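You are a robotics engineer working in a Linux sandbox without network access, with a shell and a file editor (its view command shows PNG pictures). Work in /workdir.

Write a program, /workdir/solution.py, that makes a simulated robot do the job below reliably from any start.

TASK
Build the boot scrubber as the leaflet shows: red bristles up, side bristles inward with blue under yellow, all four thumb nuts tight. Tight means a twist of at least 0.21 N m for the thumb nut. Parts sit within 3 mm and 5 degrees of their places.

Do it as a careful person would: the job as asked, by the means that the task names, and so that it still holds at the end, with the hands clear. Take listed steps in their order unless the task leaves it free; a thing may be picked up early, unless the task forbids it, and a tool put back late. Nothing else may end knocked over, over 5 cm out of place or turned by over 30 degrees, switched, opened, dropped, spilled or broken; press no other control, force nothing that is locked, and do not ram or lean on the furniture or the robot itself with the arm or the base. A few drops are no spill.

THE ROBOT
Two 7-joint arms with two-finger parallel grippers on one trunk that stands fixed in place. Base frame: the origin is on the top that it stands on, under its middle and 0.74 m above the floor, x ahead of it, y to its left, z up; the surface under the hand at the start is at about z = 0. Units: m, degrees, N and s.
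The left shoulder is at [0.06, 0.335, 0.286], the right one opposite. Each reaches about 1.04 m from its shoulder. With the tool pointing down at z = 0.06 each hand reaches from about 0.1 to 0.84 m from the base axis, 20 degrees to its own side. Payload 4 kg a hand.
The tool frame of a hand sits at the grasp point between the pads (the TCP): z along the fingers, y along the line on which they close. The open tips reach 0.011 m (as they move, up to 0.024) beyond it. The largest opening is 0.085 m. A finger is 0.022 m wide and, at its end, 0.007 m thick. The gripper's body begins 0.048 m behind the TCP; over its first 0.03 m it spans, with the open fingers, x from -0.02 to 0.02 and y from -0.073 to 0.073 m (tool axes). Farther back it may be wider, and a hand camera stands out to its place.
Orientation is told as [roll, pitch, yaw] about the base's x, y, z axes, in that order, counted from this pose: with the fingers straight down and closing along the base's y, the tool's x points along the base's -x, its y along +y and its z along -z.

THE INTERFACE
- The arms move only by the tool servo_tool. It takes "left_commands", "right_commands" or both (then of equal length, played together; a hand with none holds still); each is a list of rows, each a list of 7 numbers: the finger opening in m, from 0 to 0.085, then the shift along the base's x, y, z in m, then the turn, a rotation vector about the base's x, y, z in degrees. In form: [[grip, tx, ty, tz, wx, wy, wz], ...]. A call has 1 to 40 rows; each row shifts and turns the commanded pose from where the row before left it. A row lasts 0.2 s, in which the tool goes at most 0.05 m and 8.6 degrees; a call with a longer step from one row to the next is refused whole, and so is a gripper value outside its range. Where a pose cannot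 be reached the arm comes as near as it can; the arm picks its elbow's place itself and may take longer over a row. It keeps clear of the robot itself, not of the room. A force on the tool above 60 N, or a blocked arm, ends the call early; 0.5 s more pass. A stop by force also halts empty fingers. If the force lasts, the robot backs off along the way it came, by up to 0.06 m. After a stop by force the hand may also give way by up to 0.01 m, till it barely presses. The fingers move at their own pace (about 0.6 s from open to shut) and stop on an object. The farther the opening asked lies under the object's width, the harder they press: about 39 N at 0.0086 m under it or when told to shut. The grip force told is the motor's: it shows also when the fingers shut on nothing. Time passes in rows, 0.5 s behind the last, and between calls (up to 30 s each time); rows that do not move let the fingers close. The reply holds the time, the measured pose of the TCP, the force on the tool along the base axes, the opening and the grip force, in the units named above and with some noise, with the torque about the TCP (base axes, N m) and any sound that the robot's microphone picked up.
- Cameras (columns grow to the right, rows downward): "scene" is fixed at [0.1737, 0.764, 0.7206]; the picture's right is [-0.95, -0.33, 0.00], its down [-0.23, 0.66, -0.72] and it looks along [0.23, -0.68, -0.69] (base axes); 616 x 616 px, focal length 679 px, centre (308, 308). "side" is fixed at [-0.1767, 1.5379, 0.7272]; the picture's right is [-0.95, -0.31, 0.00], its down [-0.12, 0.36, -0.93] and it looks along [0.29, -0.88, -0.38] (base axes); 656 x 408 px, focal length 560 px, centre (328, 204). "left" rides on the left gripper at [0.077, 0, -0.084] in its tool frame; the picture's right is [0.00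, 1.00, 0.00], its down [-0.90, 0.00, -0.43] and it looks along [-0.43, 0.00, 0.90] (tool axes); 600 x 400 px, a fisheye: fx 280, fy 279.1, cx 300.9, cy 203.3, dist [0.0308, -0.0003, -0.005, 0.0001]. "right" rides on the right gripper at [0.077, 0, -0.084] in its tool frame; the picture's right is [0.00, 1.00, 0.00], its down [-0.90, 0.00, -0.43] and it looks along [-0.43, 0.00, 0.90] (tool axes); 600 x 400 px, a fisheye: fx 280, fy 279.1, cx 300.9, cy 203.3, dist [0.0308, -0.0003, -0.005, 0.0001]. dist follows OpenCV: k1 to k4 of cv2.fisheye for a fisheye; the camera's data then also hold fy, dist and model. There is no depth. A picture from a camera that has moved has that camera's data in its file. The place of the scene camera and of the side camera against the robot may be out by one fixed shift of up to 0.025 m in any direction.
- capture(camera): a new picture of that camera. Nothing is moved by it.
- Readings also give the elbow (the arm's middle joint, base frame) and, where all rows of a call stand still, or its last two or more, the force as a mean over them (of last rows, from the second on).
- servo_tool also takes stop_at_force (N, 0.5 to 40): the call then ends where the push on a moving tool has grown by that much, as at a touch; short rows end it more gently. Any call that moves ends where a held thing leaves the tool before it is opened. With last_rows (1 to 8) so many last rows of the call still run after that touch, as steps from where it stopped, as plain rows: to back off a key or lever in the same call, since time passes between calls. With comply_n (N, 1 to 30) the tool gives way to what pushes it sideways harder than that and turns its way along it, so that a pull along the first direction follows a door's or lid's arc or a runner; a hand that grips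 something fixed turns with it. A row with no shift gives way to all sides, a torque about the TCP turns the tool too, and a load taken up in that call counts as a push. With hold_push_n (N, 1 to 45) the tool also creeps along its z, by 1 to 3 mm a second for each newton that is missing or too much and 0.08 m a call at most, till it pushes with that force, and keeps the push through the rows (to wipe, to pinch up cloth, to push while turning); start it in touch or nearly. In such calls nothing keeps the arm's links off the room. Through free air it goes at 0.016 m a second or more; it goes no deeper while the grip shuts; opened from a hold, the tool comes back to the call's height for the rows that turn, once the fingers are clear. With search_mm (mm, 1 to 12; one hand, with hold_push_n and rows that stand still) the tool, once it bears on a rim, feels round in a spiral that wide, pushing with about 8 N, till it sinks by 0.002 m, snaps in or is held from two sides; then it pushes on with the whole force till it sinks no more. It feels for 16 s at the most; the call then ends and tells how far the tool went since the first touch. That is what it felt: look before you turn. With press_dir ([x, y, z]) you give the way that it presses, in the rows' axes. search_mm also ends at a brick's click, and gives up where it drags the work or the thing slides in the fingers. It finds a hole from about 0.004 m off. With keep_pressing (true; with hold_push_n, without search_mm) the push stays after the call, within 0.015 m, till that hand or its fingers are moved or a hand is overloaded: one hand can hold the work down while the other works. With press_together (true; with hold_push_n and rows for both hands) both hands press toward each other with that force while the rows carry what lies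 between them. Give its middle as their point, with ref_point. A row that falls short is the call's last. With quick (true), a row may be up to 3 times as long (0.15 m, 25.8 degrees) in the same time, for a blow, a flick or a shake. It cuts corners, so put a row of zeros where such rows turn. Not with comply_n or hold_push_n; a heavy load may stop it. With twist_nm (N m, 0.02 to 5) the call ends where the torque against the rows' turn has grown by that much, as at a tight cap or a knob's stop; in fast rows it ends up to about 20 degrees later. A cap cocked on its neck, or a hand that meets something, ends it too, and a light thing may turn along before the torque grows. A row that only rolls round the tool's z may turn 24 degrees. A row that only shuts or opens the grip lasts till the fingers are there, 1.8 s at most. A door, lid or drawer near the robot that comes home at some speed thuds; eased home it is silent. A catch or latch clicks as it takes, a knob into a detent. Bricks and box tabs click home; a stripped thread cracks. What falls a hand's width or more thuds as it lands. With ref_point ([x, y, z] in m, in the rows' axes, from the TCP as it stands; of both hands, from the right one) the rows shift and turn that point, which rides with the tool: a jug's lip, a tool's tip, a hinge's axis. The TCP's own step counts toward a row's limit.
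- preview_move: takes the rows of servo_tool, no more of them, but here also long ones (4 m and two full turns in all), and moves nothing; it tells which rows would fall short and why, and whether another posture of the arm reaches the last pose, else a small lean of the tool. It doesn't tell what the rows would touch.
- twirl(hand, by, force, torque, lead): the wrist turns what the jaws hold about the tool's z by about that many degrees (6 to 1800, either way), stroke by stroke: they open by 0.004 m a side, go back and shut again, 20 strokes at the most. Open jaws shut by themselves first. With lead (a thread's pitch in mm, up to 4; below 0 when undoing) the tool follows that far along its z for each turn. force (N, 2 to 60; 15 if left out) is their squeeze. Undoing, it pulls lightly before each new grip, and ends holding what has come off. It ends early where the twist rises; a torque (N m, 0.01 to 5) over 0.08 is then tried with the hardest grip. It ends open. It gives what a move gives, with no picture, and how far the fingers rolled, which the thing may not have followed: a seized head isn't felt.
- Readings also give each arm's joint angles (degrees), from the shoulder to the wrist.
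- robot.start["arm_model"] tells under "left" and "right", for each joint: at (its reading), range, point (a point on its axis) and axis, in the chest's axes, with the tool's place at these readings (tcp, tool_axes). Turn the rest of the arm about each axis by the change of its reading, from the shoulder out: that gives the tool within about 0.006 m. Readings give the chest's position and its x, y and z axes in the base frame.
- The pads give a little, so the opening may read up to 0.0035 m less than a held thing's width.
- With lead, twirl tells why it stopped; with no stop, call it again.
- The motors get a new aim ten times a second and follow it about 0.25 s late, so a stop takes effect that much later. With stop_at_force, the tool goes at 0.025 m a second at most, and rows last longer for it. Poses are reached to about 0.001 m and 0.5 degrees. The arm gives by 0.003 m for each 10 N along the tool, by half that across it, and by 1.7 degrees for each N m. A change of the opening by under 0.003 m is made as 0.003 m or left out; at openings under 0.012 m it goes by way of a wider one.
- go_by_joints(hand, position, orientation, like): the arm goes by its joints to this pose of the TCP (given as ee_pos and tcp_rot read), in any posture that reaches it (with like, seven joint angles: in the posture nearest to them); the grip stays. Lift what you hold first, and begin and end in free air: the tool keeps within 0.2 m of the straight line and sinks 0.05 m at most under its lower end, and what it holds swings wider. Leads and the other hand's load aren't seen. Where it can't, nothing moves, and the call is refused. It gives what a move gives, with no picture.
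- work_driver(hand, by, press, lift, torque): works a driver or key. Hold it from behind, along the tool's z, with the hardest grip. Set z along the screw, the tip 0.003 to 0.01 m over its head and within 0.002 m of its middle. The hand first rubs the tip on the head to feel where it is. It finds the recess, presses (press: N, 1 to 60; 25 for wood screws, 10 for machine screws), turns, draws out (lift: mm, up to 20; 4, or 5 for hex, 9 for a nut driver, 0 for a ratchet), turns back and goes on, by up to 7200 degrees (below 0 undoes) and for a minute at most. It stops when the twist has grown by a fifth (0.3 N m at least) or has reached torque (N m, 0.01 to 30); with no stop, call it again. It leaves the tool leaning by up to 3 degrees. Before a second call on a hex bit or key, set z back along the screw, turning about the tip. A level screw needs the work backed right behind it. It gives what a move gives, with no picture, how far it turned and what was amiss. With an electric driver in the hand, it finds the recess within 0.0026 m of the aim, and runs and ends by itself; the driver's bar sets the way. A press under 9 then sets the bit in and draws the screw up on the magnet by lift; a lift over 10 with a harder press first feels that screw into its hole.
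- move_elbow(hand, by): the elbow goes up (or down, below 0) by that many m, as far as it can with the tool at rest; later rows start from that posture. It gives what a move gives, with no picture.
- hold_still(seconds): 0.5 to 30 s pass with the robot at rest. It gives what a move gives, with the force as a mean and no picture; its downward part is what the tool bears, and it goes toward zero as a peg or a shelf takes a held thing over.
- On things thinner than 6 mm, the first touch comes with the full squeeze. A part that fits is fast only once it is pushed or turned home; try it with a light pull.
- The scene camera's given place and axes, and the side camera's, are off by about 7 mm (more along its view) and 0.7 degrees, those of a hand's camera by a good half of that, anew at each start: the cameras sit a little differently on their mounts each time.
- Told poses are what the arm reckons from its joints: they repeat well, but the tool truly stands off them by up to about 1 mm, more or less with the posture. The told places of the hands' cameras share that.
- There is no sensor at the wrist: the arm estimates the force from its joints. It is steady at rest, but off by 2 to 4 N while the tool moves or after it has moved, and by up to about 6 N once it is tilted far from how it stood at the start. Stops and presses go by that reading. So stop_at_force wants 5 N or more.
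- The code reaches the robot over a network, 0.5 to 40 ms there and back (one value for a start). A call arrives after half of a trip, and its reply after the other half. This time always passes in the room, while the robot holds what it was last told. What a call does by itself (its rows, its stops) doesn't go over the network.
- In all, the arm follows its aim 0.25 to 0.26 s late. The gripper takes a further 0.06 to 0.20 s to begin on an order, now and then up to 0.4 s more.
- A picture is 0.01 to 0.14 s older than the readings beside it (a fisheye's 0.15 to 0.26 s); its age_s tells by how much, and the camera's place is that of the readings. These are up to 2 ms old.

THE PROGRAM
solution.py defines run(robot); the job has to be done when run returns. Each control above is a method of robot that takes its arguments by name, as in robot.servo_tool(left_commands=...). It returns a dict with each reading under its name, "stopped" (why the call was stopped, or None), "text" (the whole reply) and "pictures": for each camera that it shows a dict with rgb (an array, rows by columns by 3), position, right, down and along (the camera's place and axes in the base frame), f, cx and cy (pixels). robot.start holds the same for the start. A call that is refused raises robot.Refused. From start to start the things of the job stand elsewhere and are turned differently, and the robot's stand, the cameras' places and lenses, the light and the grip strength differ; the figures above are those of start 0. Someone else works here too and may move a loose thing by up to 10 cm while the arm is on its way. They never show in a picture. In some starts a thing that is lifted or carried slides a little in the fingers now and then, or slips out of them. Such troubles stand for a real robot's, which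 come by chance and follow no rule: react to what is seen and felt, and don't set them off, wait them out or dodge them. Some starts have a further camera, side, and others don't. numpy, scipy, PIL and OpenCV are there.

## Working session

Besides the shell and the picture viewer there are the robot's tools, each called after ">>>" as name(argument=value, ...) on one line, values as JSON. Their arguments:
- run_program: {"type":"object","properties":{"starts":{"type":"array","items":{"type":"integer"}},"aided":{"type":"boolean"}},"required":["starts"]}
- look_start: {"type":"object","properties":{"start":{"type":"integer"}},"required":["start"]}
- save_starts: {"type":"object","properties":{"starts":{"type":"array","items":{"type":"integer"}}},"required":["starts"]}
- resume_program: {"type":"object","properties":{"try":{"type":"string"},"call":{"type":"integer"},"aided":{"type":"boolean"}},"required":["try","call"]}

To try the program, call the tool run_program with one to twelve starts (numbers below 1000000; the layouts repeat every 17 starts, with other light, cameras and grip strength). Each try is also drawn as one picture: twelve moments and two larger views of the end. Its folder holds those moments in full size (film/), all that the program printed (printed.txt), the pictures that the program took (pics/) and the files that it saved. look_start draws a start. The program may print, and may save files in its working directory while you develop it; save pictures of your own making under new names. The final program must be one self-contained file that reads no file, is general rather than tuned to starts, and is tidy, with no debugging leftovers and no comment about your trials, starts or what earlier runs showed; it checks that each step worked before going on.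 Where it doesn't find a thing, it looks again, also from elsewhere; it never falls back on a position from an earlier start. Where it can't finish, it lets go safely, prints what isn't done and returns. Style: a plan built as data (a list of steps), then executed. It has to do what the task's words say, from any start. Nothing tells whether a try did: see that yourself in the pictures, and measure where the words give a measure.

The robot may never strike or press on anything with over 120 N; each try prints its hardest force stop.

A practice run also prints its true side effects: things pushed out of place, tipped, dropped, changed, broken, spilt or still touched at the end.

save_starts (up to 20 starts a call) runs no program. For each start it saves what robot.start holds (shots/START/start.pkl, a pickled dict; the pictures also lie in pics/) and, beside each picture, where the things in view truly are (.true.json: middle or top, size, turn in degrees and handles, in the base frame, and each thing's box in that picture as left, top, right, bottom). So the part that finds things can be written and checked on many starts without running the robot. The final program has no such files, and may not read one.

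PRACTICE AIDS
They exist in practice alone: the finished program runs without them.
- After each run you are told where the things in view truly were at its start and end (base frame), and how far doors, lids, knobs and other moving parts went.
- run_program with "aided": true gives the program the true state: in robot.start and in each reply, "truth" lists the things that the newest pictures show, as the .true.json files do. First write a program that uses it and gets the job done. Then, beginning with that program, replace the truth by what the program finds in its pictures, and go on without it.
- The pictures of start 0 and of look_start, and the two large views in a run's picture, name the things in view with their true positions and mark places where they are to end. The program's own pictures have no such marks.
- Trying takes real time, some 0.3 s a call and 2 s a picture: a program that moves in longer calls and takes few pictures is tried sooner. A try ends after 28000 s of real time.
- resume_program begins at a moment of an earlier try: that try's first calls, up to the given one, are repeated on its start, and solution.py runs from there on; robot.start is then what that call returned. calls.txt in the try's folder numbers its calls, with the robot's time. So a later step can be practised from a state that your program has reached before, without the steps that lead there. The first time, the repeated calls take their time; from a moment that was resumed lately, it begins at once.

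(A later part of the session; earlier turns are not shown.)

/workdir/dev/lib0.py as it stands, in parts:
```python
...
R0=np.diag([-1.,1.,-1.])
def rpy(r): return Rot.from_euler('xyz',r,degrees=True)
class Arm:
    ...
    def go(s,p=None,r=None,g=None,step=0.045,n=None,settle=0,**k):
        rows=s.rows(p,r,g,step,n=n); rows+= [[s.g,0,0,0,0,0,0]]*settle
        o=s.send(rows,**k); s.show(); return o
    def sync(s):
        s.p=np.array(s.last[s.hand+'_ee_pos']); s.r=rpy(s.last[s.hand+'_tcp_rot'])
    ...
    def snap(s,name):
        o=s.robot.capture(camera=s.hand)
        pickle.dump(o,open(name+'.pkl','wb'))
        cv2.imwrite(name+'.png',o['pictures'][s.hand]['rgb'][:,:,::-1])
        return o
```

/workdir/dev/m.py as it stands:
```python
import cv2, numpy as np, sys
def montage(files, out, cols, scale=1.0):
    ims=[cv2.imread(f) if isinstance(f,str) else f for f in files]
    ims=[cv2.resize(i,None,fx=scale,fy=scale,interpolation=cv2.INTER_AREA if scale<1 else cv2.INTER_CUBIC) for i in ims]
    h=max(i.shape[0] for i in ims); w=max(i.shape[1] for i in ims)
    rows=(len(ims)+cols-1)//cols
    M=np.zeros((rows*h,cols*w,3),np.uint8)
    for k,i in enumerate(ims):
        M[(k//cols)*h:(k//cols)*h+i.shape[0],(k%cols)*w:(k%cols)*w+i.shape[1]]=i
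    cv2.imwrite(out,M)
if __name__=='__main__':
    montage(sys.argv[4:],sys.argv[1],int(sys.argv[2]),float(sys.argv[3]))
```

View /workdir/dev/a.png

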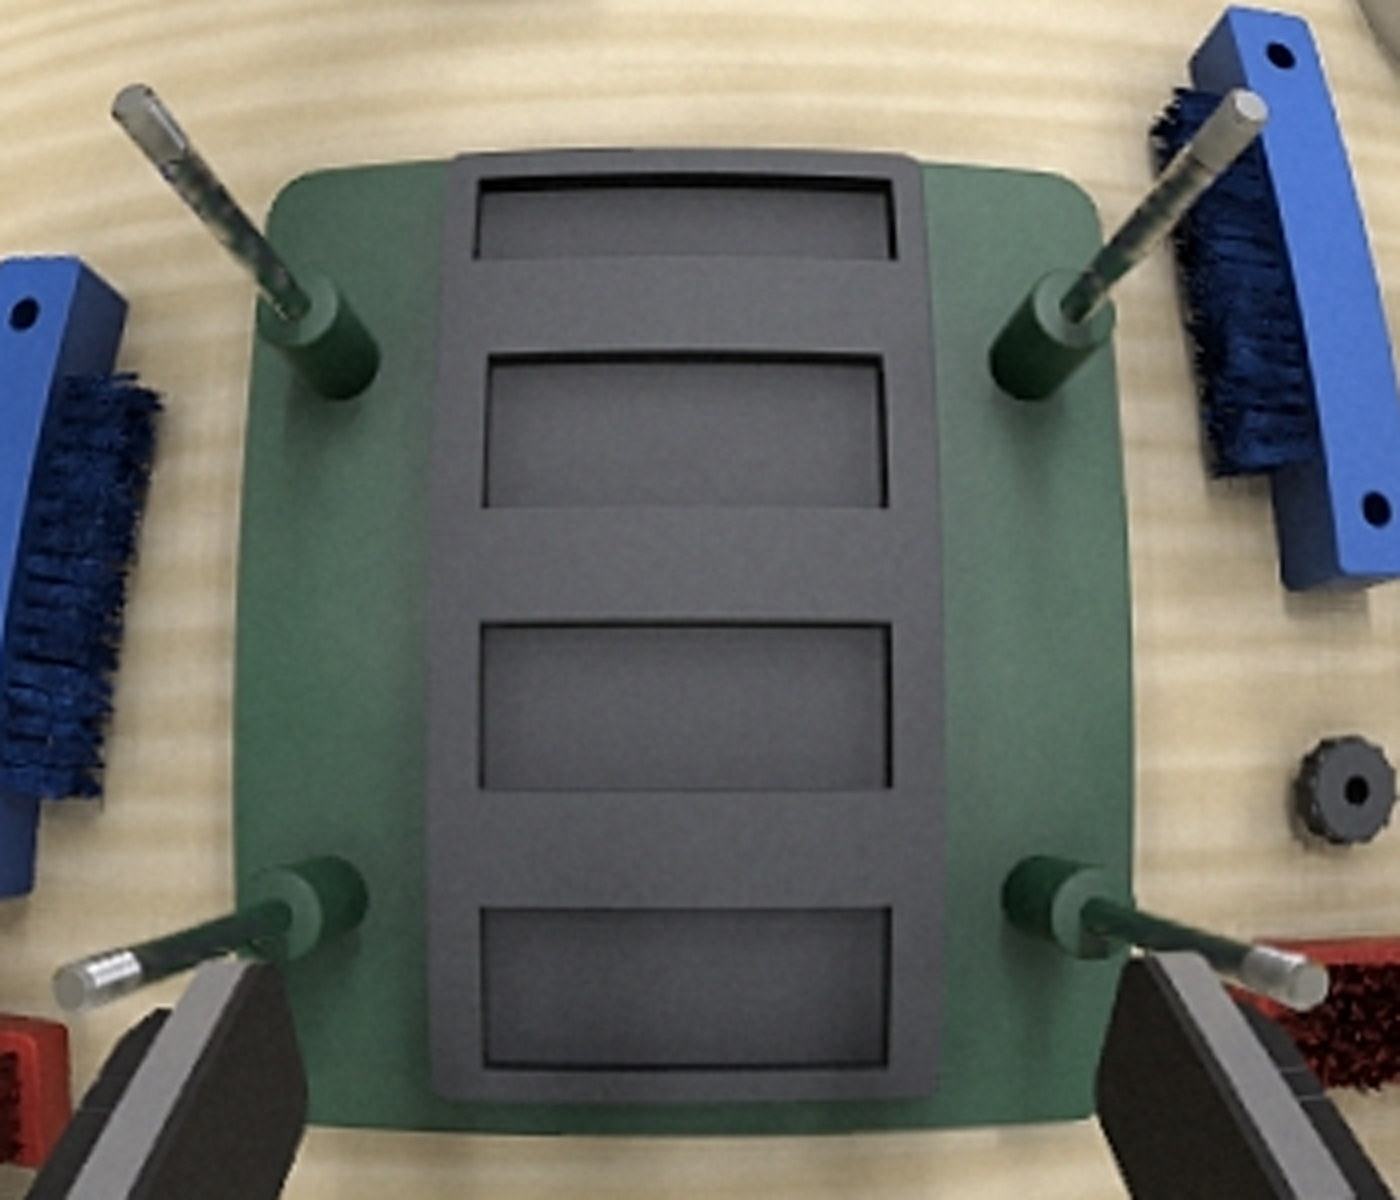

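View /workdir/dev/b.png

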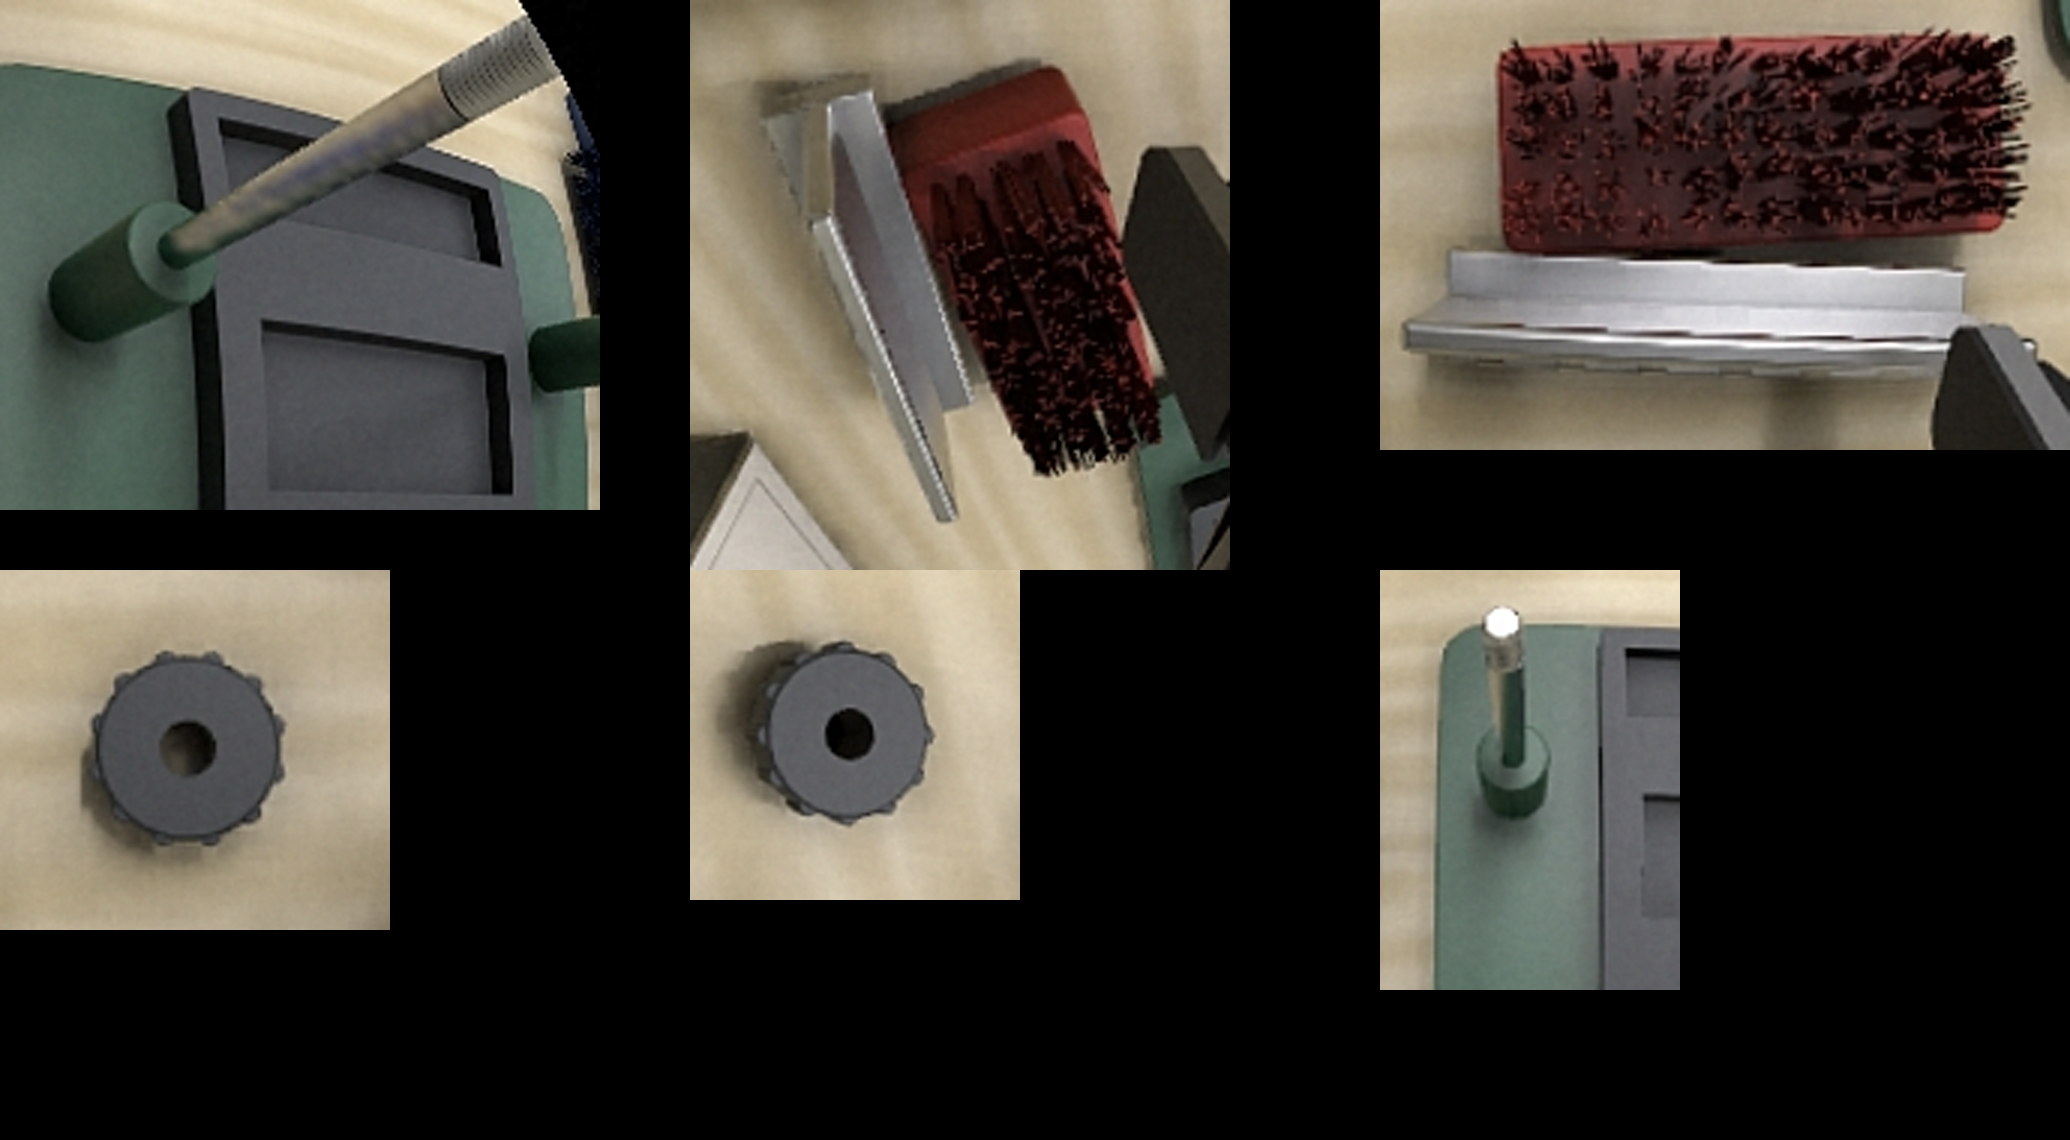

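```bash
cd /workdir; python3 - <<'E'
import pickle,numpy as np
from dev.lib0 import *
np.set_printoptions(precision=4,suppress=True,linewidth=200)
for s in range(17):
    st=pickle.load(open(f'shots/{s}/start.pkl','rb'))
    for h in ('left','right'):
        c=st['pictures'][h]; Rt=rpy(st[h+'_tcp_rot']).as_matrix()@R0
        print(s,h,Rt.T@(c['position']-st[h+'_ee_pos']),Rt.T@c['along'],Rt.T@c['right'],c['f'],c['fy'],c['cx'],c['cy'],c['dist'],st[h+'_grip_width'], st[h+'_joint angles'][6])
E
cat dev/lib0.py > solution.py; cat >> solution.py <<'E'
def run(robot):
    R=Arm(robot,'right'); L=Arm(robot,'left')
    k=0
    def look(A,cam,pitch=25.5,yaw=0,roll=0):
        nonlocal k
        r=rpy([roll,pitch,yaw])
        p=np.array(cam)-r.apply(R0@np.array([0.077,0,-0.084]))
        if abs((r*A.r.inv()).magnitude())>1.7: 
            A.go((p+A.p)/2,[0,pitch,(yaw+A.r.as_euler('xyz',degrees=True)[2])/2])
        A.go(p,r,settle=3); A.sync(); o=A.snap(f'v{k}'); o['reading']=A.last; pickle.dump(o,open(f'v{k}.pkl','wb')); k+=1
        print(A.last[A.hand+'_joint angles'],[v for kk,v in A.last.items() if 'allow' in kk])
    b=np.array([t['centre'] for t in robot.start['truth'] if 'base' in t['name']][0]); b[2]=0
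    for A in (R,L):
        home=A.p.copy()
        for yaw in (0,-45,-80,0,45,90,135,90):
            d=np.array([np.cos(np.radians(yaw)),np.sin(np.radians(yaw)),0])
            look(A,b+[0,0,0.32]+0.04*d,25.5,yaw)
            look(A,b+[0,0,0.29]-0.09*d,0,yaw)
        s=1 if A is L else -1
        for x,y,z,yaw,pitch in ((0.32,0.25,0.3,0,25),(0.45,0.25,0.3,0,25),(0.42,0.3,0.22,0,10),(0.25,0.25,0.22,0,10),(0.2,0.3,0.2,0,0),(0.35,0.35,0.2,0,0),(0.42,0.2,0.2,0,15),(0.42,0.25,0.2,-s*60,0),(0.45,0.3,0.2,-s*90,0),(0.3,0.3,0.25,-s*70,0)):
            A.go([A.p[0],A.p[1],max(A.p[2],0.2)])
            r=rpy([0,pitch,yaw]); p=np.array([x,s*y,z])-r.apply(R0@np.array([0.077,0,-0.084])); A.go([p[0],p[1],0.2],r)
            look(A,[x,s*y,z],pitch,yaw)
        A.go([0.35,s*0.35,0.3],[0,0,0])
E
```

```text
0 left [ 0.0759  0.0004 -0.0842] [-0.4317 -0.0018  0.9021] [-0.0007  1.      0.0017] 280.0 279.1 300.9 203.3 [ 0.0308 -0.0003 -0.005   0.0001] 0.0853 -148.0
0 right [ 0.0769  0.0006 -0.0848] [-0.4314 -0.0024  0.9021] [-0.0015  1.      0.002 ] 280.0 279.1 300.9 203.3 [ 0.0308 -0.0003 -0.005   0.0001] 0.0853 133.9
1 left [ 0.0782  0.0004 -0.084 ] [-0.4305 -0.0023  0.9026] [-0.0005  1.      0.0023] 280.0 279.1 300.9 203.3 [ 0.0308 -0.0003 -0.005   0.0001] 0.0853 140.4
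1 right [ 0.077  -0.0002 -0.0846] [-0.4306 -0.0016  0.9026] [-0.0005  1.      0.0015] 280.0 279.1 300.9 203.3 [ 0.0308 -0.0003 -0.005   0.0001] 0.0853 138.8
2 left [ 0.0774 -0.0003 -0.0846] [-0.4291  0.0013  0.9032] [-0.0003  1.     -0.0017] 280.0 279.1 300.9 203.3 [ 0.0308 -0.0003 -0.005   0.0001] 0.0853 -159.5
2 right [ 0.077  -0.0001 -0.0849] [-0.4288  0.0008  0.9034] [-0.0016  1.     -0.0017] 280.0 279.1 300.9 203.3 [ 0.0308 -0.0003 -0.005   0.0001] 0.0853 133.6
3 left [ 0.0774  0.0011 -0.0843] [-0.4308 -0.001   0.9025] [-0.0005  1.      0.0009] 280.0 279.1 300.9 203.3 [ 0.0308 -0.0003 -0.005   0.0001] 0.0852 144.0
3 right [ 0.0769  0.0003 -0.0849] [-0.4306 -0.0004  0.9026] [-0.0003  1.      0.0003] 280.0 279.1 300.9 203.3 [ 0.0308 -0.0003 -0.005   0.0001] 0.0852 136.5
4 left [ 0.0764  0.0009 -0.0844] [-0.4295  0.001   0.9031] [-0.0008  1.     -0.0014] 280.0 279.1 300.9 203.3 [ 0.0308 -0.0003 -0.005   0.0001] 0.0852 -154.8
4 right [ 0.0771  0.0003 -0.0848] [-0.43   -0.0006  0.9028] [-0.002   1.     -0.0002] 280.0 279.1 300.9 203.3 [ 0.0308 -0.0003 -0.005   0.0001] 0.0852 133.8
5 left [ 0.0771  0.0011 -0.0842] [-0.4298  0.0021  0.9029] [-0.0012  1.     -0.0029] 280.0 279.1 300.9 203.3 [ 0.0308 -0.0003 -0.005   0.0001] 0.0852 -153.7
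5 right [ 0.0774  0.0002 -0.0847] [-0.4298  0.0016  0.9029] [-0.0011  1.     -0.0024] 280.0 279.1 300.9 203.3 [ 0.0308 -0.0003 -0.005   0.0001] 0.0852 133.6
6 left [ 0.0776  0.0009 -0.0841] [-0.4294  0.0001  0.9031] [0.0003 1.     0.    ] 280.0 279.1 300.9 203.3 [ 0.0308 -0.0003 -0.005   0.0001] 0.0852 -139.6
6 right [ 0.0774 -0.0001 -0.0849] [-0.4298  0.0007  0.903 ] [ 0.0006  1.     -0.0005] 280.0 279.1 300.9 203.3 [ 0.0308 -0.0003 -0.005   0.0001] 0.0852 133.6
7 left [ 0.0768 -0.0005 -0.0845] [-0.4308  0.0014  0.9024] [ 0.0002  1.     -0.0015] 280.0 279.1 300.9 203.3 [ 0.0308 -0.0003 -0.005   0.0001] 0.0851 -140.6
7 right [ 0.0766 -0.0002 -0.0847] [-0.4311  0.0013  0.9023] [ 0.0004  1.     -0.0013] 280.0 279.1 300.9 203.3 [ 0.0308 -0.0003 -0.005   0.0001] 0.0851 135.0
8 left [ 0.078  -0.0005 -0.0843] [-0.4298  0.0006  0.9029] [0.0016 1.     0.0001] 280.0 279.1 300.9 203.3 [ 0.0308 -0.0003 -0.005   0.0001] 0.0851 138.2
8 right [ 0.076  -0.0004 -0.0829] [-0.4294 -0.0009  0.9031] [-0.0001  1.      0.0009] 280.0 279.1 300.9 203.3 [ 0.0308 -0.0003 -0.005   0.0001] 0.0851 133.0
9 left [ 0.0781  0.0004 -0.0843] [-0.4289 -0.0005  0.9033] [0.0004 1.     0.0007] 280.0 279.1 300.9 203.3 [ 0.0308 -0.0003 -0.005   0.0001] 0.0853 -147.0
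9 right [ 0.0773  0.0002 -0.0847] [-0.4294 -0.0011  0.9031] [-0.0008  1.      0.0008] 280.0 279.1 300.9 203.3 [ 0.0308 -0.0003 -0.005   0.0001] 0.0853 133.1
10 left [ 0.0759  0.0007 -0.0842] [-0.4296  0.0003  0.9031] [ 0.0006  1.     -0.0001] 280.0 279.1 300.9 203.3 [ 0.0308 -0.0003 -0.005   0.0001] 0.0852 -138.8
10 right [ 0.0768  0.0006 -0.085 ] [-0.4291 -0.      0.9033] [-0.0009  1.     -0.0004] 280.0 279.1 300.9 203.3 [ 0.0308 -0.0003 -0.005   0.0001] 0.0852 131.3
11 left [ 0.0763 -0.0007 -0.0842] [-0.4295  0.0007  0.9031] [ 0.0004  1.     -0.0006] 280.0 279.1 300.9 203.3 [ 0.0308 -0.0003 -0.005   0.0001] 0.0852 -135.8
11 right [ 0.0766  0.0002 -0.0846] [-0.4305 -0.0007  0.9026] [-0.0006  1.      0.0004] 280.0 279.1 300.9 203.3 [ 0.0308 -0.0003 -0.005   0.0001] 0.0852 135.2
12 left [ 0.0763 -0.001  -0.0844] [-0.432  -0.0009  0.9019] [-0.0021  1.      0.    ] 280.0 279.1 300.9 203.3 [ 0.0308 -0.0003 -0.005   0.0001] 0.0853 -140.1
12 right [ 0.0765 -0.0001 -0.0847] [-0.431  -0.0012  0.9023] [-0.002   1.      0.0003] 280.0 279.1 300.9 203.3 [ 0.0308 -0.0003 -0.005   0.0001] 0.0853 139.8
13 left [ 0.0761  0.0013 -0.0845] [-0.4287  0.0014  0.9034] [ 0.0014  1.     -0.001 ] 280.0 279.1 300.9 203.3 [ 0.0308 -0.0003 -0.005   0.0001] 0.0853 -148.7
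13 right [ 0.077   0.0006 -0.0849] [-0.4301  0.0004  0.9028] [ 0.0007  1.     -0.0001] 280.0 279.1 300.9 203.3 [ 0.0308 -0.0003 -0.005   0.0001] 0.0853 135.7
14 left [ 0.0762 -0.0004 -0.0846] [-0.4292  0.0001  0.9032] [0.0006 1.     0.0002] 280.0 279.1 300.9 203.3 [ 0.0308 -0.0003 -0.005   0.0001] 0.0853 -136.7
14 right [ 0.0763  0.0003 -0.0849] [-0.4293  0.0001  0.9031] [0.001  1.     0.0004] 280.0 279.1 300.9 203.3 [ 0.0308 -0.0003 -0.005   0.0001] 0.0853 131.6
15 left [ 0.0762 -0.0008 -0.0845] [-0.4296 -0.0014  0.9031] [-0.0009  1.      0.0012] 280.0 279.1 300.9 203.3 [ 0.0308 -0.0003 -0.005   0.0001] 0.0852 -136.6
15 right [ 0.0763 -0.0001 -0.0849] [-0.43   -0.0016  0.9028] [-0.0014  1.      0.001 ] 280.0 279.1 300.9 203.3 [ 0.0308 -0.0003 -0.005   0.0001] 0.0852 133.5
16 left [ 0.0762  0.001  -0.0842] [-0.4295 -0.0024  0.903 ] [-0.0017  1.      0.0019] 280.0 279.1 300.9 203.3 [ 0.0308 -0.0003 -0.005   0.0001] 0.0851 -142.9
16 right [ 0.0771  0.0003 -0.0848] [-0.4303 -0.0018  0.9027] [-0.0004  1.      0.0019] 280.0 279.1 300.9 203.3 [ 0.0308 -0.0003 -0.005   0.0001] 0.0851 133.8
```

>>> run_program(starts=[0,3], aided=true)

```text
start 0: the program ran to its end; ended at 145 s after 148 calls; force stops 0; side effects: none; picture: runs/004_start0/film.png
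truly, at the start (base frame, m): boot scrubber base middle [0.302, 0.044, 0.071], turned -90.0 degrees; red bottom brush middle [0.411, 0.247, 0.02], turned -92.0 degrees; red bottom brush middle [0.429, -0.185, 0.02], turned -94.0 degrees; red bottom brush middle [0.5, 0.261, 0.02], turned -95.0 degrees; mud bar middle [0.487, -0.156, 0.022], turned -93.0 degrees; blue side brush middle [0.2, 0.216, 0.016], turned -87.0 degrees; yellow side brush middle [0.277, 0.313, 0.016], turned -88.0 degrees; clamp rail middle [0.214, 0.387, 0.006], turned -85.0 degrees; blue side brush middle [0.287, -0.136, 0.016], turned 82.0 degrees; yellow side brush middle [0.272, -0.228, 0.016], turned 92.0 degrees; clamp rail middle [0.252, -0.332, 0.006], turned -85.0 degrees; thumb nut middle [0.347, 0.23, 0.008], turned -129.0 degrees; thumb nut middle [0.453, 0.406, 0.008], turned -86.0 degrees; thumb nut middle [0.412, -0.279, 0.008], turned -76.0 degrees; thumb nut middle [0.548, -0.248, 0.008], turned -89.0 degrees; leaflet middle [0.626, 0.106, 0.14], turned -90.0 degrees
truly, at the end (base frame, m): boot scrubber base middle [0.302, 0.044, 0.071], turned -90.0 degrees; red bottom brush middle [0.411, 0.247, 0.02], turned -92.0 degrees; red bottom brush middle [0.429, -0.185, 0.02], turned -94.0 degrees; red bottom brush middle [0.5, 0.261, 0.02], turned -95.0 degrees; mud bar middle [0.487, -0.156, 0.022], turned -93.0 degrees; blue side brush middle [0.2, 0.216, 0.016], turned -87.0 degrees; yellow side brush middle [0.277, 0.313, 0.016], turned -88.0 degrees; clamp rail middle [0.214, 0.387, 0.006], turned -85.0 degrees; blue side brush middle [0.287, -0.136, 0.016], turned 82.0 degrees; yellow side brush middle [0.272, -0.228, 0.016], turned 92.0 degrees; clamp rail middle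 [0.252, -0.332, 0.006], turned -85.0 degrees; thumb nut middle [0.347, 0.23, 0.008], turned -129.0 degrees; thumb nut middle [0.453, 0.406, 0.008], turned -86.0 degrees; thumb nut middle [0.412, -0.279, 0.008], turned -76.0 degrees; thumb nut middle [0.548, -0.248, 0.008], turned -89.0 degrees; leaflet middle [0.626, 0.106, 0.14], turned -90.0 degrees
3] T [-0.05, -0.26, -0.08] w 0.0853 0.0 stop None
 left t 126.7 cmd [0.427 0.35  0.116] pos [0.4266, 0.3507, 0.1164] [0.1, 0.1, -0.1] F [-0.5, 0.2, -0.9] T [0.0, -0.23, 0.0] w 0.0853 0.0 stop None
[46.6, 46.7, 79.9, 118.9, -53.0, 63.7, -120.5] [[360.0, -70.0]]
 left t 127.7 cmd [0.4266 0.3507 0.2   ] pos [0.4274, 0.3505, 0.2007] [0.1, -0.1, -0.1] F [0.1, -0.6, -0.2] T [0.1, -0.14, -0.28] w 0.0853 0.0 stop None
 left t 129.1 cmd [0.4726 0.2    0.2   ] pos [0.4725, 0.1987, 0.1996] [0.1, 15.1, 0.0] F [0.8, -0.2, -0.9] T [0.03, 0.13, -0.04] w 0.0853 0.0 stop None
 left t 130.8 cmd [0.4726 0.2    0.0989] pos [0.4735, 0.1996, 0.0988] [-0.1, 15.2, 0.0] F [1.1, 0.2, 0.1] T [-0.13, -0.08, -0.01] w 0.0853 0.1 stop None
[52.1, 61.0, 73.9, 92.1, -52.6, 88.0, -149.3] [[360.0, -30.0]]
 left t 132.1 cmd [0.4735 0.1996 0.2   ] pos [0.4734, 0.1996, 0.2005] [-0.1, 15.1, 0.0] F [-0.4, 0.1, -2.1] T [-0.1, -0.16, -0.24] w 0.0853 0.0 stop None
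 left t 134.3 cmd [0.4585 0.1833 0.2   ] pos [0.4577, 0.1836, 0.1995] [-0.1, -0.3, -60.0] F [1.8, 0.8, 0.5] T [-0.02, 0.21, -0.08] w 0.0853 0.0 stop None
 left t 135.8 cmd [0.4585 0.1833 0.116 ] pos [0.458, 0.1837, 0.1159] [-0.1, -0.2, -59.8] F [0.3, -0.4, 1.2] T [0.12, -0.18, 0.04] w 0.0853 0.0 stop None
[61.5, 44.1, 66.5, 108.5, -47.4, 60.6, -94.8] [[360.0, -100.0]]
 left t 136.8 cmd [0.458  0.1837 0.2   ] pos [0.4578, 0.1835, 0.1999] [0.0, -0.4, -59.8] F [0.7, -0.9, -0.3] T [0.12, -0.03, -0.05] w 0.0853 0.1 stop None
 left t 138.1 cmd [0.45  0.223 0.2  ] pos [0.4501, 0.2224, 0.1999] [-0.2, -0.2, -90.0] F [0.1, -1.6, -0.4] T [0.31, -0.28, -0.1] w 0.0853 0.1 stop None
 left t 139.6 cmd [0.45  0.223 0.116] pos [0.4499, 0.223, 0.1166] [0.2, 0.1, -90.0] F [-0.2, -0.7, 0.1] T [0.09, -0.17, 0.01] w 0.0853 0.0 stop None
[54.3, 37.6, 58.4, 112.1, -40.2, 53.3, -65.4] [[340.0, -130.0]]
 left t 140.6 cmd [0.4499 0.223  0.2   ] pos [0.45, 0.2231, 0.2003] [0.4, 0.0, -89.9] F [0.1, -1.6, -0.7] T [0.31, 0.04, -0.11] w 0.0853 0.0 stop None
 left t 141.8 cmd [0.3263 0.2276 0.2   ] pos [0.3258, 0.2272, 0.1984] [-0.1, -0.1, -70.3] F [1.1, -0.9, -1.6] T [0.26, -0.03, 0.08] w 0.0853 0.1 stop None
 left t 143.1 cmd [0.3263 0.2276 0.166 ] pos [0.3264, 0.2273, 0.1652] [-0.1, -0.1, -69.8] F [0.1, -0.1, 0.0] T [-0.09, -0.16, 0.0] w 0.0853 0.0 stop None
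[83.5, 23.1, 82.0, 128.5, -29.6, 52.2, -93.1] [[300.0, -140.0]]
 left t 145.4 cmd [0.35 0.35 0.3 ] pos [0.349, 0.3501, 0.3008] [-0.2, -0.1, -0.2] F [0.2, -0.8, -1.2] T [-0.06, -0.14, -0.08] w 0.0853 0.0 stop None

start 3: the program ran to its end; ended at 154 s after 146 calls; force stops 0; side effects: none; picture: runs/004_start3/film.png
truly, at the start (base frame, m): boot scrubber base middle [0.333, 0.003, 0.071], turned -91.0 degrees; red bottom brush middle [0.416, 0.205, 0.02], turned -77.0 degrees; red bottom brush middle [0.427, -0.188, 0.02], turned -96.0 degrees; red bottom brush middle [0.489, 0.2, 0.02], turned -89.0 degrees; mud bar middle [0.494, -0.201, 0.022], turned -96.0 degrees; blue side brush middle [0.252, 0.176, 0.016], turned -84.0 degrees; yellow side brush middle [0.273, 0.285, 0.016], turned -82.0 degrees; clamp rail middle [0.378, 0.374, 0.006], turned -93.0 degrees; blue side brush middle [0.269, -0.187, 0.016], turned 85.0 degrees; yellow side brush middle [0.269, -0.278, 0.016], turned 95.0 degrees; clamp rail middle [0.225, -0.348, 0.006], turned -87.0 degrees; thumb nut middle [0.402, 0.291, 0.008], turned -90.0 degrees; thumb nut middle [0.545, 0.301, 0.008], turned -77.0 degrees; thumb nut middle [0.406, -0.34, 0.008], turned -121.0 degrees; thumb nut middle [0.551, -0.316, 0.008], turned -72.0 degrees; leaflet middle [0.624, -0.036, 0.14], turned -91.0 degrees
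truly, at the end (base frame, m): boot scrubber base middle [0.333, 0.003, 0.071], turned -91.0 degrees; red bottom brush middle [0.416, 0.205, 0.02], turned -77.0 degrees; red bottom brush middle [0.427, -0.188, 0.02], turned -96.0 degrees; red bottom brush middle [0.489, 0.2, 0.02], turned -89.0 degrees; mud bar middle [0.494, -0.201, 0.022], turned -96.0 degrees; blue side brush middle [0.252, 0.176, 0.016], turned -84.0 degrees; yellow side brush middle [0.273, 0.285, 0.016], turned -82.0 degrees; clamp rail middle [0.378, 0.374, 0.006], turned -93.0 degrees; blue side brush middle [0.269, -0.187, 0.016], turned 85.0 degrees; yellow side brush middle [0.269, -0.278, 0.016], turned 95.0 degrees; clamp rail middle [0.225, -0.348, 0.006], turned -87.0 degrees; thumb nut middle [0.402, 0.291, 0.008], turned -90.0 degrees; thumb nut middle [0.545, 0.301, 0.008], turned -77.0 degrees; thumb nut middle [0.406, -0.34, 0.008], turned -121.0 degrees; thumb nut middle [0.551, -0.316, 0.008], turned -72.0 degrees
-0.8, -1.8, 0.6] T [0.19, -0.25, 0.03] w 0.0852 0.0 stop None
 left t 135.3 cmd [0.427 0.35  0.116] pos [0.426, 0.3494, 0.1154] [0.1, -0.2, 0.0] F [1.5, -1.6, 0.8] T [0.03, -0.04, -0.1] w 0.0852 0.0 stop None
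[-50.8, 58.2, -85.1, 116.1, 62.7, 72.7, 120.2] [[60.0, -360.0]]
 left t 136.3 cmd [0.426  0.3494 0.2   ] pos [0.4267, 0.3492, 0.2006] [0.0, -0.4, 0.0] F [1.9, 0.3, 0.7] T [-0.23, 0.03, -0.23] w 0.0852 0.1 stop None
 left t 137.6 cmd [0.4726 0.2    0.2   ] pos [0.4735, 0.2002, 0.2001] [0.1, 15.3, 0.1] F [-0.1, -2.5, 0.2] T [0.2, -0.11, -0.1] w 0.0852 0.0 stop None
 left t 139.3 cmd [0.4726 0.2    0.0989] pos [0.4736, 0.2005, 0.0987] [0.0, 15.1, 0.0] F [0.6, -1.8, 1.0] T [0.11, 0.06, 0.07] w 0.0852 0.1 stop None
[-20.7, 66.3, -75.7, 89.0, 52.0, 84.6, 119.6] [[70.0, -360.0]]
 left t 140.6 cmd [0.4736 0.2005 0.2   ] pos [0.4729, 0.2006, 0.2009] [0.0, 15.0, 0.0] F [-0.9, -1.4, 1.0] T [0.1, -0.34, -0.07] w 0.0852 0.0 stop None
 left t 142.7 cmd [0.4585 0.1833 0.2   ] pos [0.4582, 0.184, 0.2003] [0.0, 0.0, -60.4] F [-1.9, -0.6, 1.5] T [0.16, -0.41, -0.27] w 0.0852 0.1 stop None
 left t 144.2 cmd [0.4585 0.1833 0.116 ] pos [0.4578, 0.1835, 0.1161] [0.0, 0.0, -60.2] F [0.2, 0.0, 2.4] T [-0.09, -0.14, 0.18] w 0.0852 0.1 stop None
[-23.2, 67.9, -90.1, 105.2, 68.5, 84.4, 159.2] [[20.0, -360.0]]
 left t 145.1 cmd [0.4578 0.1835 0.2   ] pos [0.4585, 0.1837, 0.2006] [0.1, -0.1, -60.2] F [-1.1, -1.1, -0.3] T [-0.04, -0.31, 0.08] w 0.0852 0.0 stop None
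 left t 146.5 cmd [0.45  0.223 0.2  ] pos [0.4523, 0.2142, 0.1998] [0.1, -0.2, -82.8] F [1.5, -1.3, 1.8] T [0.34, 0.33, -0.14] w 0.0852 0.1 stop None
 left t 148.0 cmd [0.45  0.223 0.116] pos [0.4523, 0.2136, 0.116] [0.2, -0.2, -82.7] F [-1.3, -0.7, 2.6] T [0.14, -0.33, 0.03] w 0.0852 0.1 stop None
[-22.9, 87.5, -112.4, 108.5, 80.2, 110.2, 175.0] [[0.0, -360.0]]
 left t 149.0 cmd [0.4523 0.2136 0.2   ] pos [0.4517, 0.2144, 0.2004] [0.3, -0.3, -82.7] F [3.1, 0.5, -0.2] T [-0.1, 0.2, -0.1] w 0.0852 0.1 stop None
 left t 150.1 cmd [0.3263 0.2276 0.2   ] pos [0.3265, 0.2285, 0.2003] [0.3, -0.1, -70.3] F [0.0, -0.9, 3.3] T [0.04, -0.09, -0.05] w 0.0852 0.0 stop None
 left t 151.4 cmd [0.3263 0.2276 0.166 ] pos [0.326, 0.2279, 0.1662] [-0.2, 0.0, -70.3] F [0.3, -0.5, 3.4] T [-0.09, -0.08, 0.02] w 0.0852 0.0 stop None
[-29.2, 69.3, -113.1, 125.3, 59.6, 95.3, 148.4] [[40.0, -360.0]]
 left t 153.7 cmd [0.35 0.35 0.3 ] pos [0.3507, 0.3505, 0.3008] [-0.3, 0.1, 0.1] F [-0.2, 0.2, 1.2] T [-0.11, -0.25, -0.23] w 0.0852 0.0 stop None
```

```bash
cd /workdir; python3 - <<'E'
import pickle,numpy as np
from dev.lib0 import *
np.set_printoptions(precision=4,suppress=True,linewidth=200)
for s in (0,3):
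  for k in range(0,52,1 if s==0 else 2):
    o=pickle.load(open(f'runs/004_start{s}/v{k}.pkl','rb')); st=o['reading']
    h=list(o['pictures'])[0]
    c=o['pictures'][h]; Rt=rpy(st[h+'_tcp_rot']).as_matrix()@R0
    Rc=np.array([c['right'],c['down'],c['along']]).T
    print(k,h[0],st[h+'_ee_pos'],st[h+'_tcp_rot'],Rt.T@(c['position']-st[h+'_ee_pos'])*1000,np.round(st[h+'_joint angles']).astype(int))
E
python3 dev/m.py dev/a.png 4 0.75 runs/004_start3/v{0,1,4,5,10,11,12,13,16,17,18,19,20,21,22,23,24,25,42,43}.png
```

```text
0 r [0.3749, 0.0442, 0.2111] [-0.2, 25.5, -0.1] [ 76.5618   0.1465 -85.0227] [ 37  43  -6  66 -12  90 140]
1 r [0.2893, 0.0439, 0.2059] [0.3, 0.1, -0.1] [ 76.7485   0.5107 -84.8647] [ 57  23  -2  97   0  60 121]
2 r [0.3535, -0.0079, 0.2107] [0.2, 25.5, -44.8] [ 77.1378   0.2696 -84.5249] [ 31  26   1  97 -28  66 119]
3 r [0.2931, 0.0532, 0.2063] [-0.3, -0.2, -44.9] [ 76.9905   0.328  -84.6721] [64 25  8 95 -4 61 80]
4 r [0.3149, -0.0283, 0.211] [0.0, 25.3, -80.3] [ 77.2163   0.1556 -84.8385] [ 38  12   8 119 -37  46  94]
5 r [0.2991, 0.0568, 0.2053] [0.0, 0.2, -79.9] [ 76.9246   0.3432 -85.032 ] [ 72  26  21  94 -10  62  52]
6 r [0.3752, 0.0431, 0.2107] [0.0, 25.7, 0.0] [ 76.854    0.4    -84.9778] [ 38  43  -4  66 -14  91 141]
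7 r [0.2889, 0.0446, 0.2064] [-0.2, 0.0, 0.1] [ 76.9988   0.4384 -84.802 ] [ 58  23  -1  96   1  60 121]
8 r [0.3537, 0.0958, 0.2111] [0.1, 25.3, 44.8] [ 76.4587   0.1752 -84.9752] [ 50  54 -11  45   3 106 167]
9 r [0.2932, 0.0343, 0.2062] [-0.2, -0.1, 45.3] [ 76.2877   0.4583 -84.6354] [ 42  24 -21  97  10  60 159]
10 r [0.3016, 0.1175, 0.2106] [0.1, 25.3, 89.6] [ 76.6774  -0.0831 -84.7617] [ 46  64 -70  51  56 117 176]
11 r [0.3023, 0.0317, 0.2061] [-0.3, 0.5, 89.9] [ 76.2454  -0.277  -85.0376] [ 13  54 -88  95  54  86 164]
12 r [0.2673, 0.0724, 0.2086] [-2.5, 16.3, 118.2] [ 76.638   -0.2633 -84.7637] [  36   69 -100   84   71  117  176]
13 r [0.2676, 0.0699, 0.2082] [-2.7, 15.8, 118.6] [ 76.8392  -0.8209 -85.149 ] [  35   69 -100   85   71  117  176]
14 r [0.3022, 0.1165, 0.2104] [0.0, 25.2, 90.0] [ 76.4395  -0.2    -84.9374] [ 46  65 -71  52  57 118 175]
15 r [0.3021, 0.0322, 0.2065] [0.0, 0.0, 89.8] [ 76.3999  -0.1667 -84.8   ] [ 12  55 -89  96  55  86 163]
16 r [0.3533, -0.2503, 0.1916] [0.2, 24.9, 0.3] [ 76.6288   0.3733 -85.0409] [-32  50 -76 100  30  87 126]
17 r [0.4844, -0.2495, 0.1912] [0.0, 25.2, 0.2] [ 76.796    0.1162 -84.9907] [-21  59 -69  72  36 101 137]
18 r [0.4815, -0.3003, 0.1239] [0.2, 10.1, -0.1] [ 76.788    0.5906 -84.9488] [-34  56 -70  95  48  78 133]
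19 r [0.3108, -0.2495, 0.1245] [0.0, 10.0, -0.1] [ 76.8309   0.2935 -84.4413] [-36  43 -76 125  42  60 114]
20 r [0.2772, -0.3001, 0.1161] [0.1, -0.1, 0.0] [ 76.6521   0.3481 -84.8334] [-52  36 -84 140  52  49 109]
21 r [0.4262, -0.3506, 0.1157] [-0.2, 0.0, 0.0] [ 76.5      0.604  -84.8026] [-49  50 -76 116  56  64 127]
22 r [0.4732, -0.2001, 0.0996] [0.0, 15.1, -0.2] [ 76.9004   0.4181 -85.002 ] [-19  61 -68  89  46  79 124]
23 r [0.4587, -0.1827, 0.1156] [-0.1, -0.2, 60.3] [ 76.618    0.0734 -84.8682] [-23  62 -83 105  64  77 163]
24 r [0.4522, -0.2133, 0.1165] [-0.1, -0.1, 82.7] [ 76.6925  -0.0105 -84.7341] [ -23   87 -112  108   80  110  175]
25 r [0.3253, -0.2281, 0.1655] [0.1, 0.1, 70.1] [ 76.4168   0.1904 -84.8666] [ -29   69 -113  126   60   95  148]
26 l [0.3748, 0.0434, 0.2102] [0.1, 25.2, 0.1] [ 75.6781   0.4047 -84.9636] [  68   52   72   81  -47  107 -175]
27 l [0.2896, 0.0439, 0.206] [-0.1, 0.5, 0.0] [ 76.0389   0.3528 -84.3404] [ 106   48   98  111  -48   82 -175]
28 l [0.3537, -0.0076, 0.2107] [0.0, 25.1, -45.2] [ 76.4011   1.0858 -84.5775] [  77   56   70   69  -38  108 -149]
29 l [0.2927, 0.0532, 0.2059] [0.1, 0.2, -44.8] [ 76.1644   1.0483 -84.2329] [ 106   36   88  112  -38   71 -140]
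30 l [0.3146, -0.0284, 0.211] [-0.1, 25.5, -80.0] [ 76.9739   1.0181 -84.4946] [  90   52   66   73  -27   98 -128]
31 l [0.2998, 0.0571, 0.2066] [0.0, 0.2, -80.2] [ 77.0823   0.7814 -84.3314] [ 102   28   76  112  -30   65 -114]
32 l [0.3767, 0.0434, 0.2104] [0.2, 25.3, 0.0] [ 75.7362   0.4963 -84.8733] [  68   54   75   81  -49  109 -174]
33 l [0.2883, 0.0441, 0.2065] [-0.1, 0.0, -0.2] [ 75.9027   0.4874 -84.601 ] [ 106   54  105  111  -52   89 -170]
34 l [0.3353, 0.0815, 0.2089] [-2.3, 18.5, 31.6] [ 76.1747   0.1075 -84.6738] [  77   65  109  107  -61  118 -175]
35 l [0.334, 0.0814, 0.2089] [-2.4, 18.0, 31.5] [ 75.9513  -0.0649 -84.7456] [  77   65  109  108  -61  117 -175]
36 l [0.3334, 0.0833, 0.2079] [-2.4, 18.0, 32.5] [ 75.942   -0.0043 -84.5407] [  77   65  110  108  -61  117 -176]
37 l [0.333, 0.0844, 0.2077] [-2.4, 18.0, 32.5] [ 75.9658  -0.3686 -84.6229] [  77   65  110  108  -61  117 -176]
38 l [0.3305, 0.0863, 0.2065] [-3.0, 18.1, 33.9] [ 75.6527  -0.1272 -84.586 ] [  77   65  111  110  -61  118 -175]
39 l [0.3302, 0.0874, 0.2055] [-3.0, 18.1, 34.9] [ 75.7601  -0.2249 -84.7564] [  77   66  111  110  -61  117 -176]
40 l [0.3295, 0.0897, 0.2052] [-3.5, 18.3, 35.3] [ 76.2125  -0.5179 -84.5665] [  77   65  111  111  -61  117 -175]
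41 l [0.329, 0.0904, 0.2056] [-3.7, 17.8, 35.7] [ 75.8075  -0.2273 -84.6314] [  77   65  111  112  -61  117 -175]
42 l [0.3543, 0.2496, 0.1909] [0.3, 25.2, 0.2] [ 76.0349   0.5589 -85.0155] [  58   55   89  103  -39  100 -137]
43 l [0.4838, 0.2498, 0.1916] [0.0, 25.1, -0.1] [ 75.675    0.3431 -84.6967] [  41   60   78   76  -45  109 -148]
44 l [0.4815, 0.2999, 0.1233] [-0.2, 9.9, -0.1] [ 75.7801   0.2997 -84.633 ] [  45   58   80   98  -52   84 -135]
45 l [0.3111, 0.2499, 0.1243] [0.2, 10.0, 0.0] [ 75.8455   0.3954 -84.6142] [  71   51   93  128  -48   76 -130]
46 l [0.2769, 0.2996, 0.1161] [0.1, -0.2, 0.0] [ 75.9056   0.7474 -84.4643] [  72   41  101  144  -50   58 -116]
47 l [0.4266, 0.3507, 0.1164] [0.1, 0.1, -0.1] [ 75.8483   0.5153 -84.467 ] [  47   47   80  119  -53   64 -120]
48 l [0.4735, 0.1996, 0.0988] [-0.1, 15.2, 0.0] [ 76.0651   0.4529 -84.3068] [  52   61   74   92  -53   88 -149]
49 l [0.458, 0.1837, 0.1159] [-0.1, -0.2, -59.8] [ 76.9007   0.8136 -84.1705] [ 62  44  66 108 -47  61 -95]
50 l [0.4499, 0.223, 0.1166] [0.2, 0.1, -90.0] [ 77.347    0.9938 -84.1622] [ 54  38  58 112 -40  53 -65]
51 l [0.3264, 0.2273, 0.1652] [-0.1, -0.1, -69.8] [ 76.6547   1.3655 -84.2364] [ 84  23  82 128 -30  52 -93]
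0 r [0.4067, 0.0027, 0.2117] [0.1, 25.6, 0.0] [ 77.4308   0.2476 -84.5423] [ 23  46 -25  65   0  91 136]
2 r [0.3851, -0.0482, 0.2116] [-0.1, 25.5, -44.8] [ 77.2023  -0.3848 -84.494 ] [ 12  29 -18  94 -17  67 115]
4 r [0.3462, -0.0683, 0.2112] [0.3, 25.4, -79.9] [ 76.8126  -0.2737 -84.7467] [ 12  14 -13 117 -30  47  96]
6 r [0.4063, 0.0027, 0.211] [-0.1, 25.6, 0.1] [ 77.2504  -0.0899 -84.629 ] [ 25  45 -20  66  -3  91 139]
8 r [0.3844, 0.0542, 0.2112] [0.0, 25.5, 44.9] [ 77.0538   0.5079 -84.6762] [ 40  53 -25  49  14 106 166]
10 r [0.3328, 0.0763, 0.2108] [0.1, 25.5, 90.0] [ 76.9221   0.3481 -84.8493] [ 39  64 -75  59  58 117 175]
12 r [0.3009, 0.0292, 0.2081] [-2.8, 15.3, 116.3] [ 77.0173   0.4477 -84.8015] [  27   70 -103   91   71  117  175]
14 r [0.333, 0.0764, 0.2109] [0.4, 25.4, 90.2] [ 76.7799   0.2069 -84.7603] [ 38  65 -76  58  59 118 175]
16 r [0.3539, -0.2502, 0.1913] [-0.1, 24.9, 0.1] [ 77.2275   0.2128 -84.4335] [-32  53 -80 100  33  89 123]
18 r [0.481, -0.3003, 0.1237] [0.1, 10.1, -0.2] [ 77.3781   0.0341 -84.8454] [-35  59 -75  95  51  81 130]
20 r [0.2776, -0.3002, 0.1166] [-0.2, -0.2, -0.1] [ 77.4048  -0.0319 -84.8711] [-52  40 -88 140  54  53 105]
22 r [0.474, -0.2001, 0.0991] [0.1, 14.8, 0.3] [ 77.583    0.0272 -84.5882] [-20  63 -70  89  48  81 123]
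24 r [0.4515, -0.2135, 0.1153] [0.0, -0.3, 83.0] [ 76.7314   0.801  -84.5029] [ -23   88 -113  108   80  110  175]
26 l [0.4059, 0.003, 0.2109] [0.2, 25.6, 0.1] [ 77.5279   0.752  -84.0504] [  9  56 -63  66  26  95 117]
28 l [0.385, -0.0502, 0.2104] [0.0, 25.6, -45.0] [ 77.6881   0.3536 -84.0867] [ 29  63 -64  50  41 113 150]
30 l [0.3457, -0.0688, 0.2114] [0.2, 25.4, -79.8] [ 77.5171  -0.4037 -84.0794] [ 37  61 -67  56  50 114 172]
32 l [0.4067, 0.0027, 0.2103] [-0.3, 25.6, -0.1] [ 77.2168   0.8016 -84.096 ] [  9  56 -63  66  25  94 117]
34 l [0.3848, 0.0552, 0.2109] [0.4, 25.4, 45.0] [ 76.456    0.9425 -84.3554] [-13  42 -61  94  11  65  88]
36 l [0.3324, 0.0763, 0.2111] [-0.1, 25.4, 89.9] [ 75.4432   0.7968 -84.5103] [-27  19 -62 122  -8  35  64]
38 l [0.2807, 0.0546, 0.211] [0.2, 25.5, 134.6] [ 75.9865   0.0717 -84.7424] [ 19   0 -34 134   9  22 -16]
40 l [0.3333, 0.0765, 0.2108] [0.3, 25.5, 90.1] [ 75.942    0.2993 -84.6521] [-33  27 -76 122  11  36  45]
42 l [0.3546, 0.2496, 0.1913] [0.0, 24.7, -0.3] [ 77.3506   1.0167 -84.3996] [-33  60 -88 100  38  94 116]
44 l [0.4815, 0.2994, 0.1243] [-0.2, 9.9, -0.4] [ 77.2999   0.7747 -84.5724] [-35  63 -80  95  55  85 127]
46 l [0.2783, 0.3003, 0.1166] [-0.1, 0.2, 0.1] [ 77.2926   0.5877 -84.0319] [-51  46 -93 140  57  60  99]
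48 l [0.4736, 0.2005, 0.0987] [0.0, 15.1, 0.0] [ 77.5147   0.8    -84.2148] [-21  66 -76  89  52  85 120]
50 l [0.4523, 0.2136, 0.116] [0.2, -0.2, -82.7] [ 77.7513  -0.5955 -84.4745] [ -23   88 -112  108   80  110  175]
```

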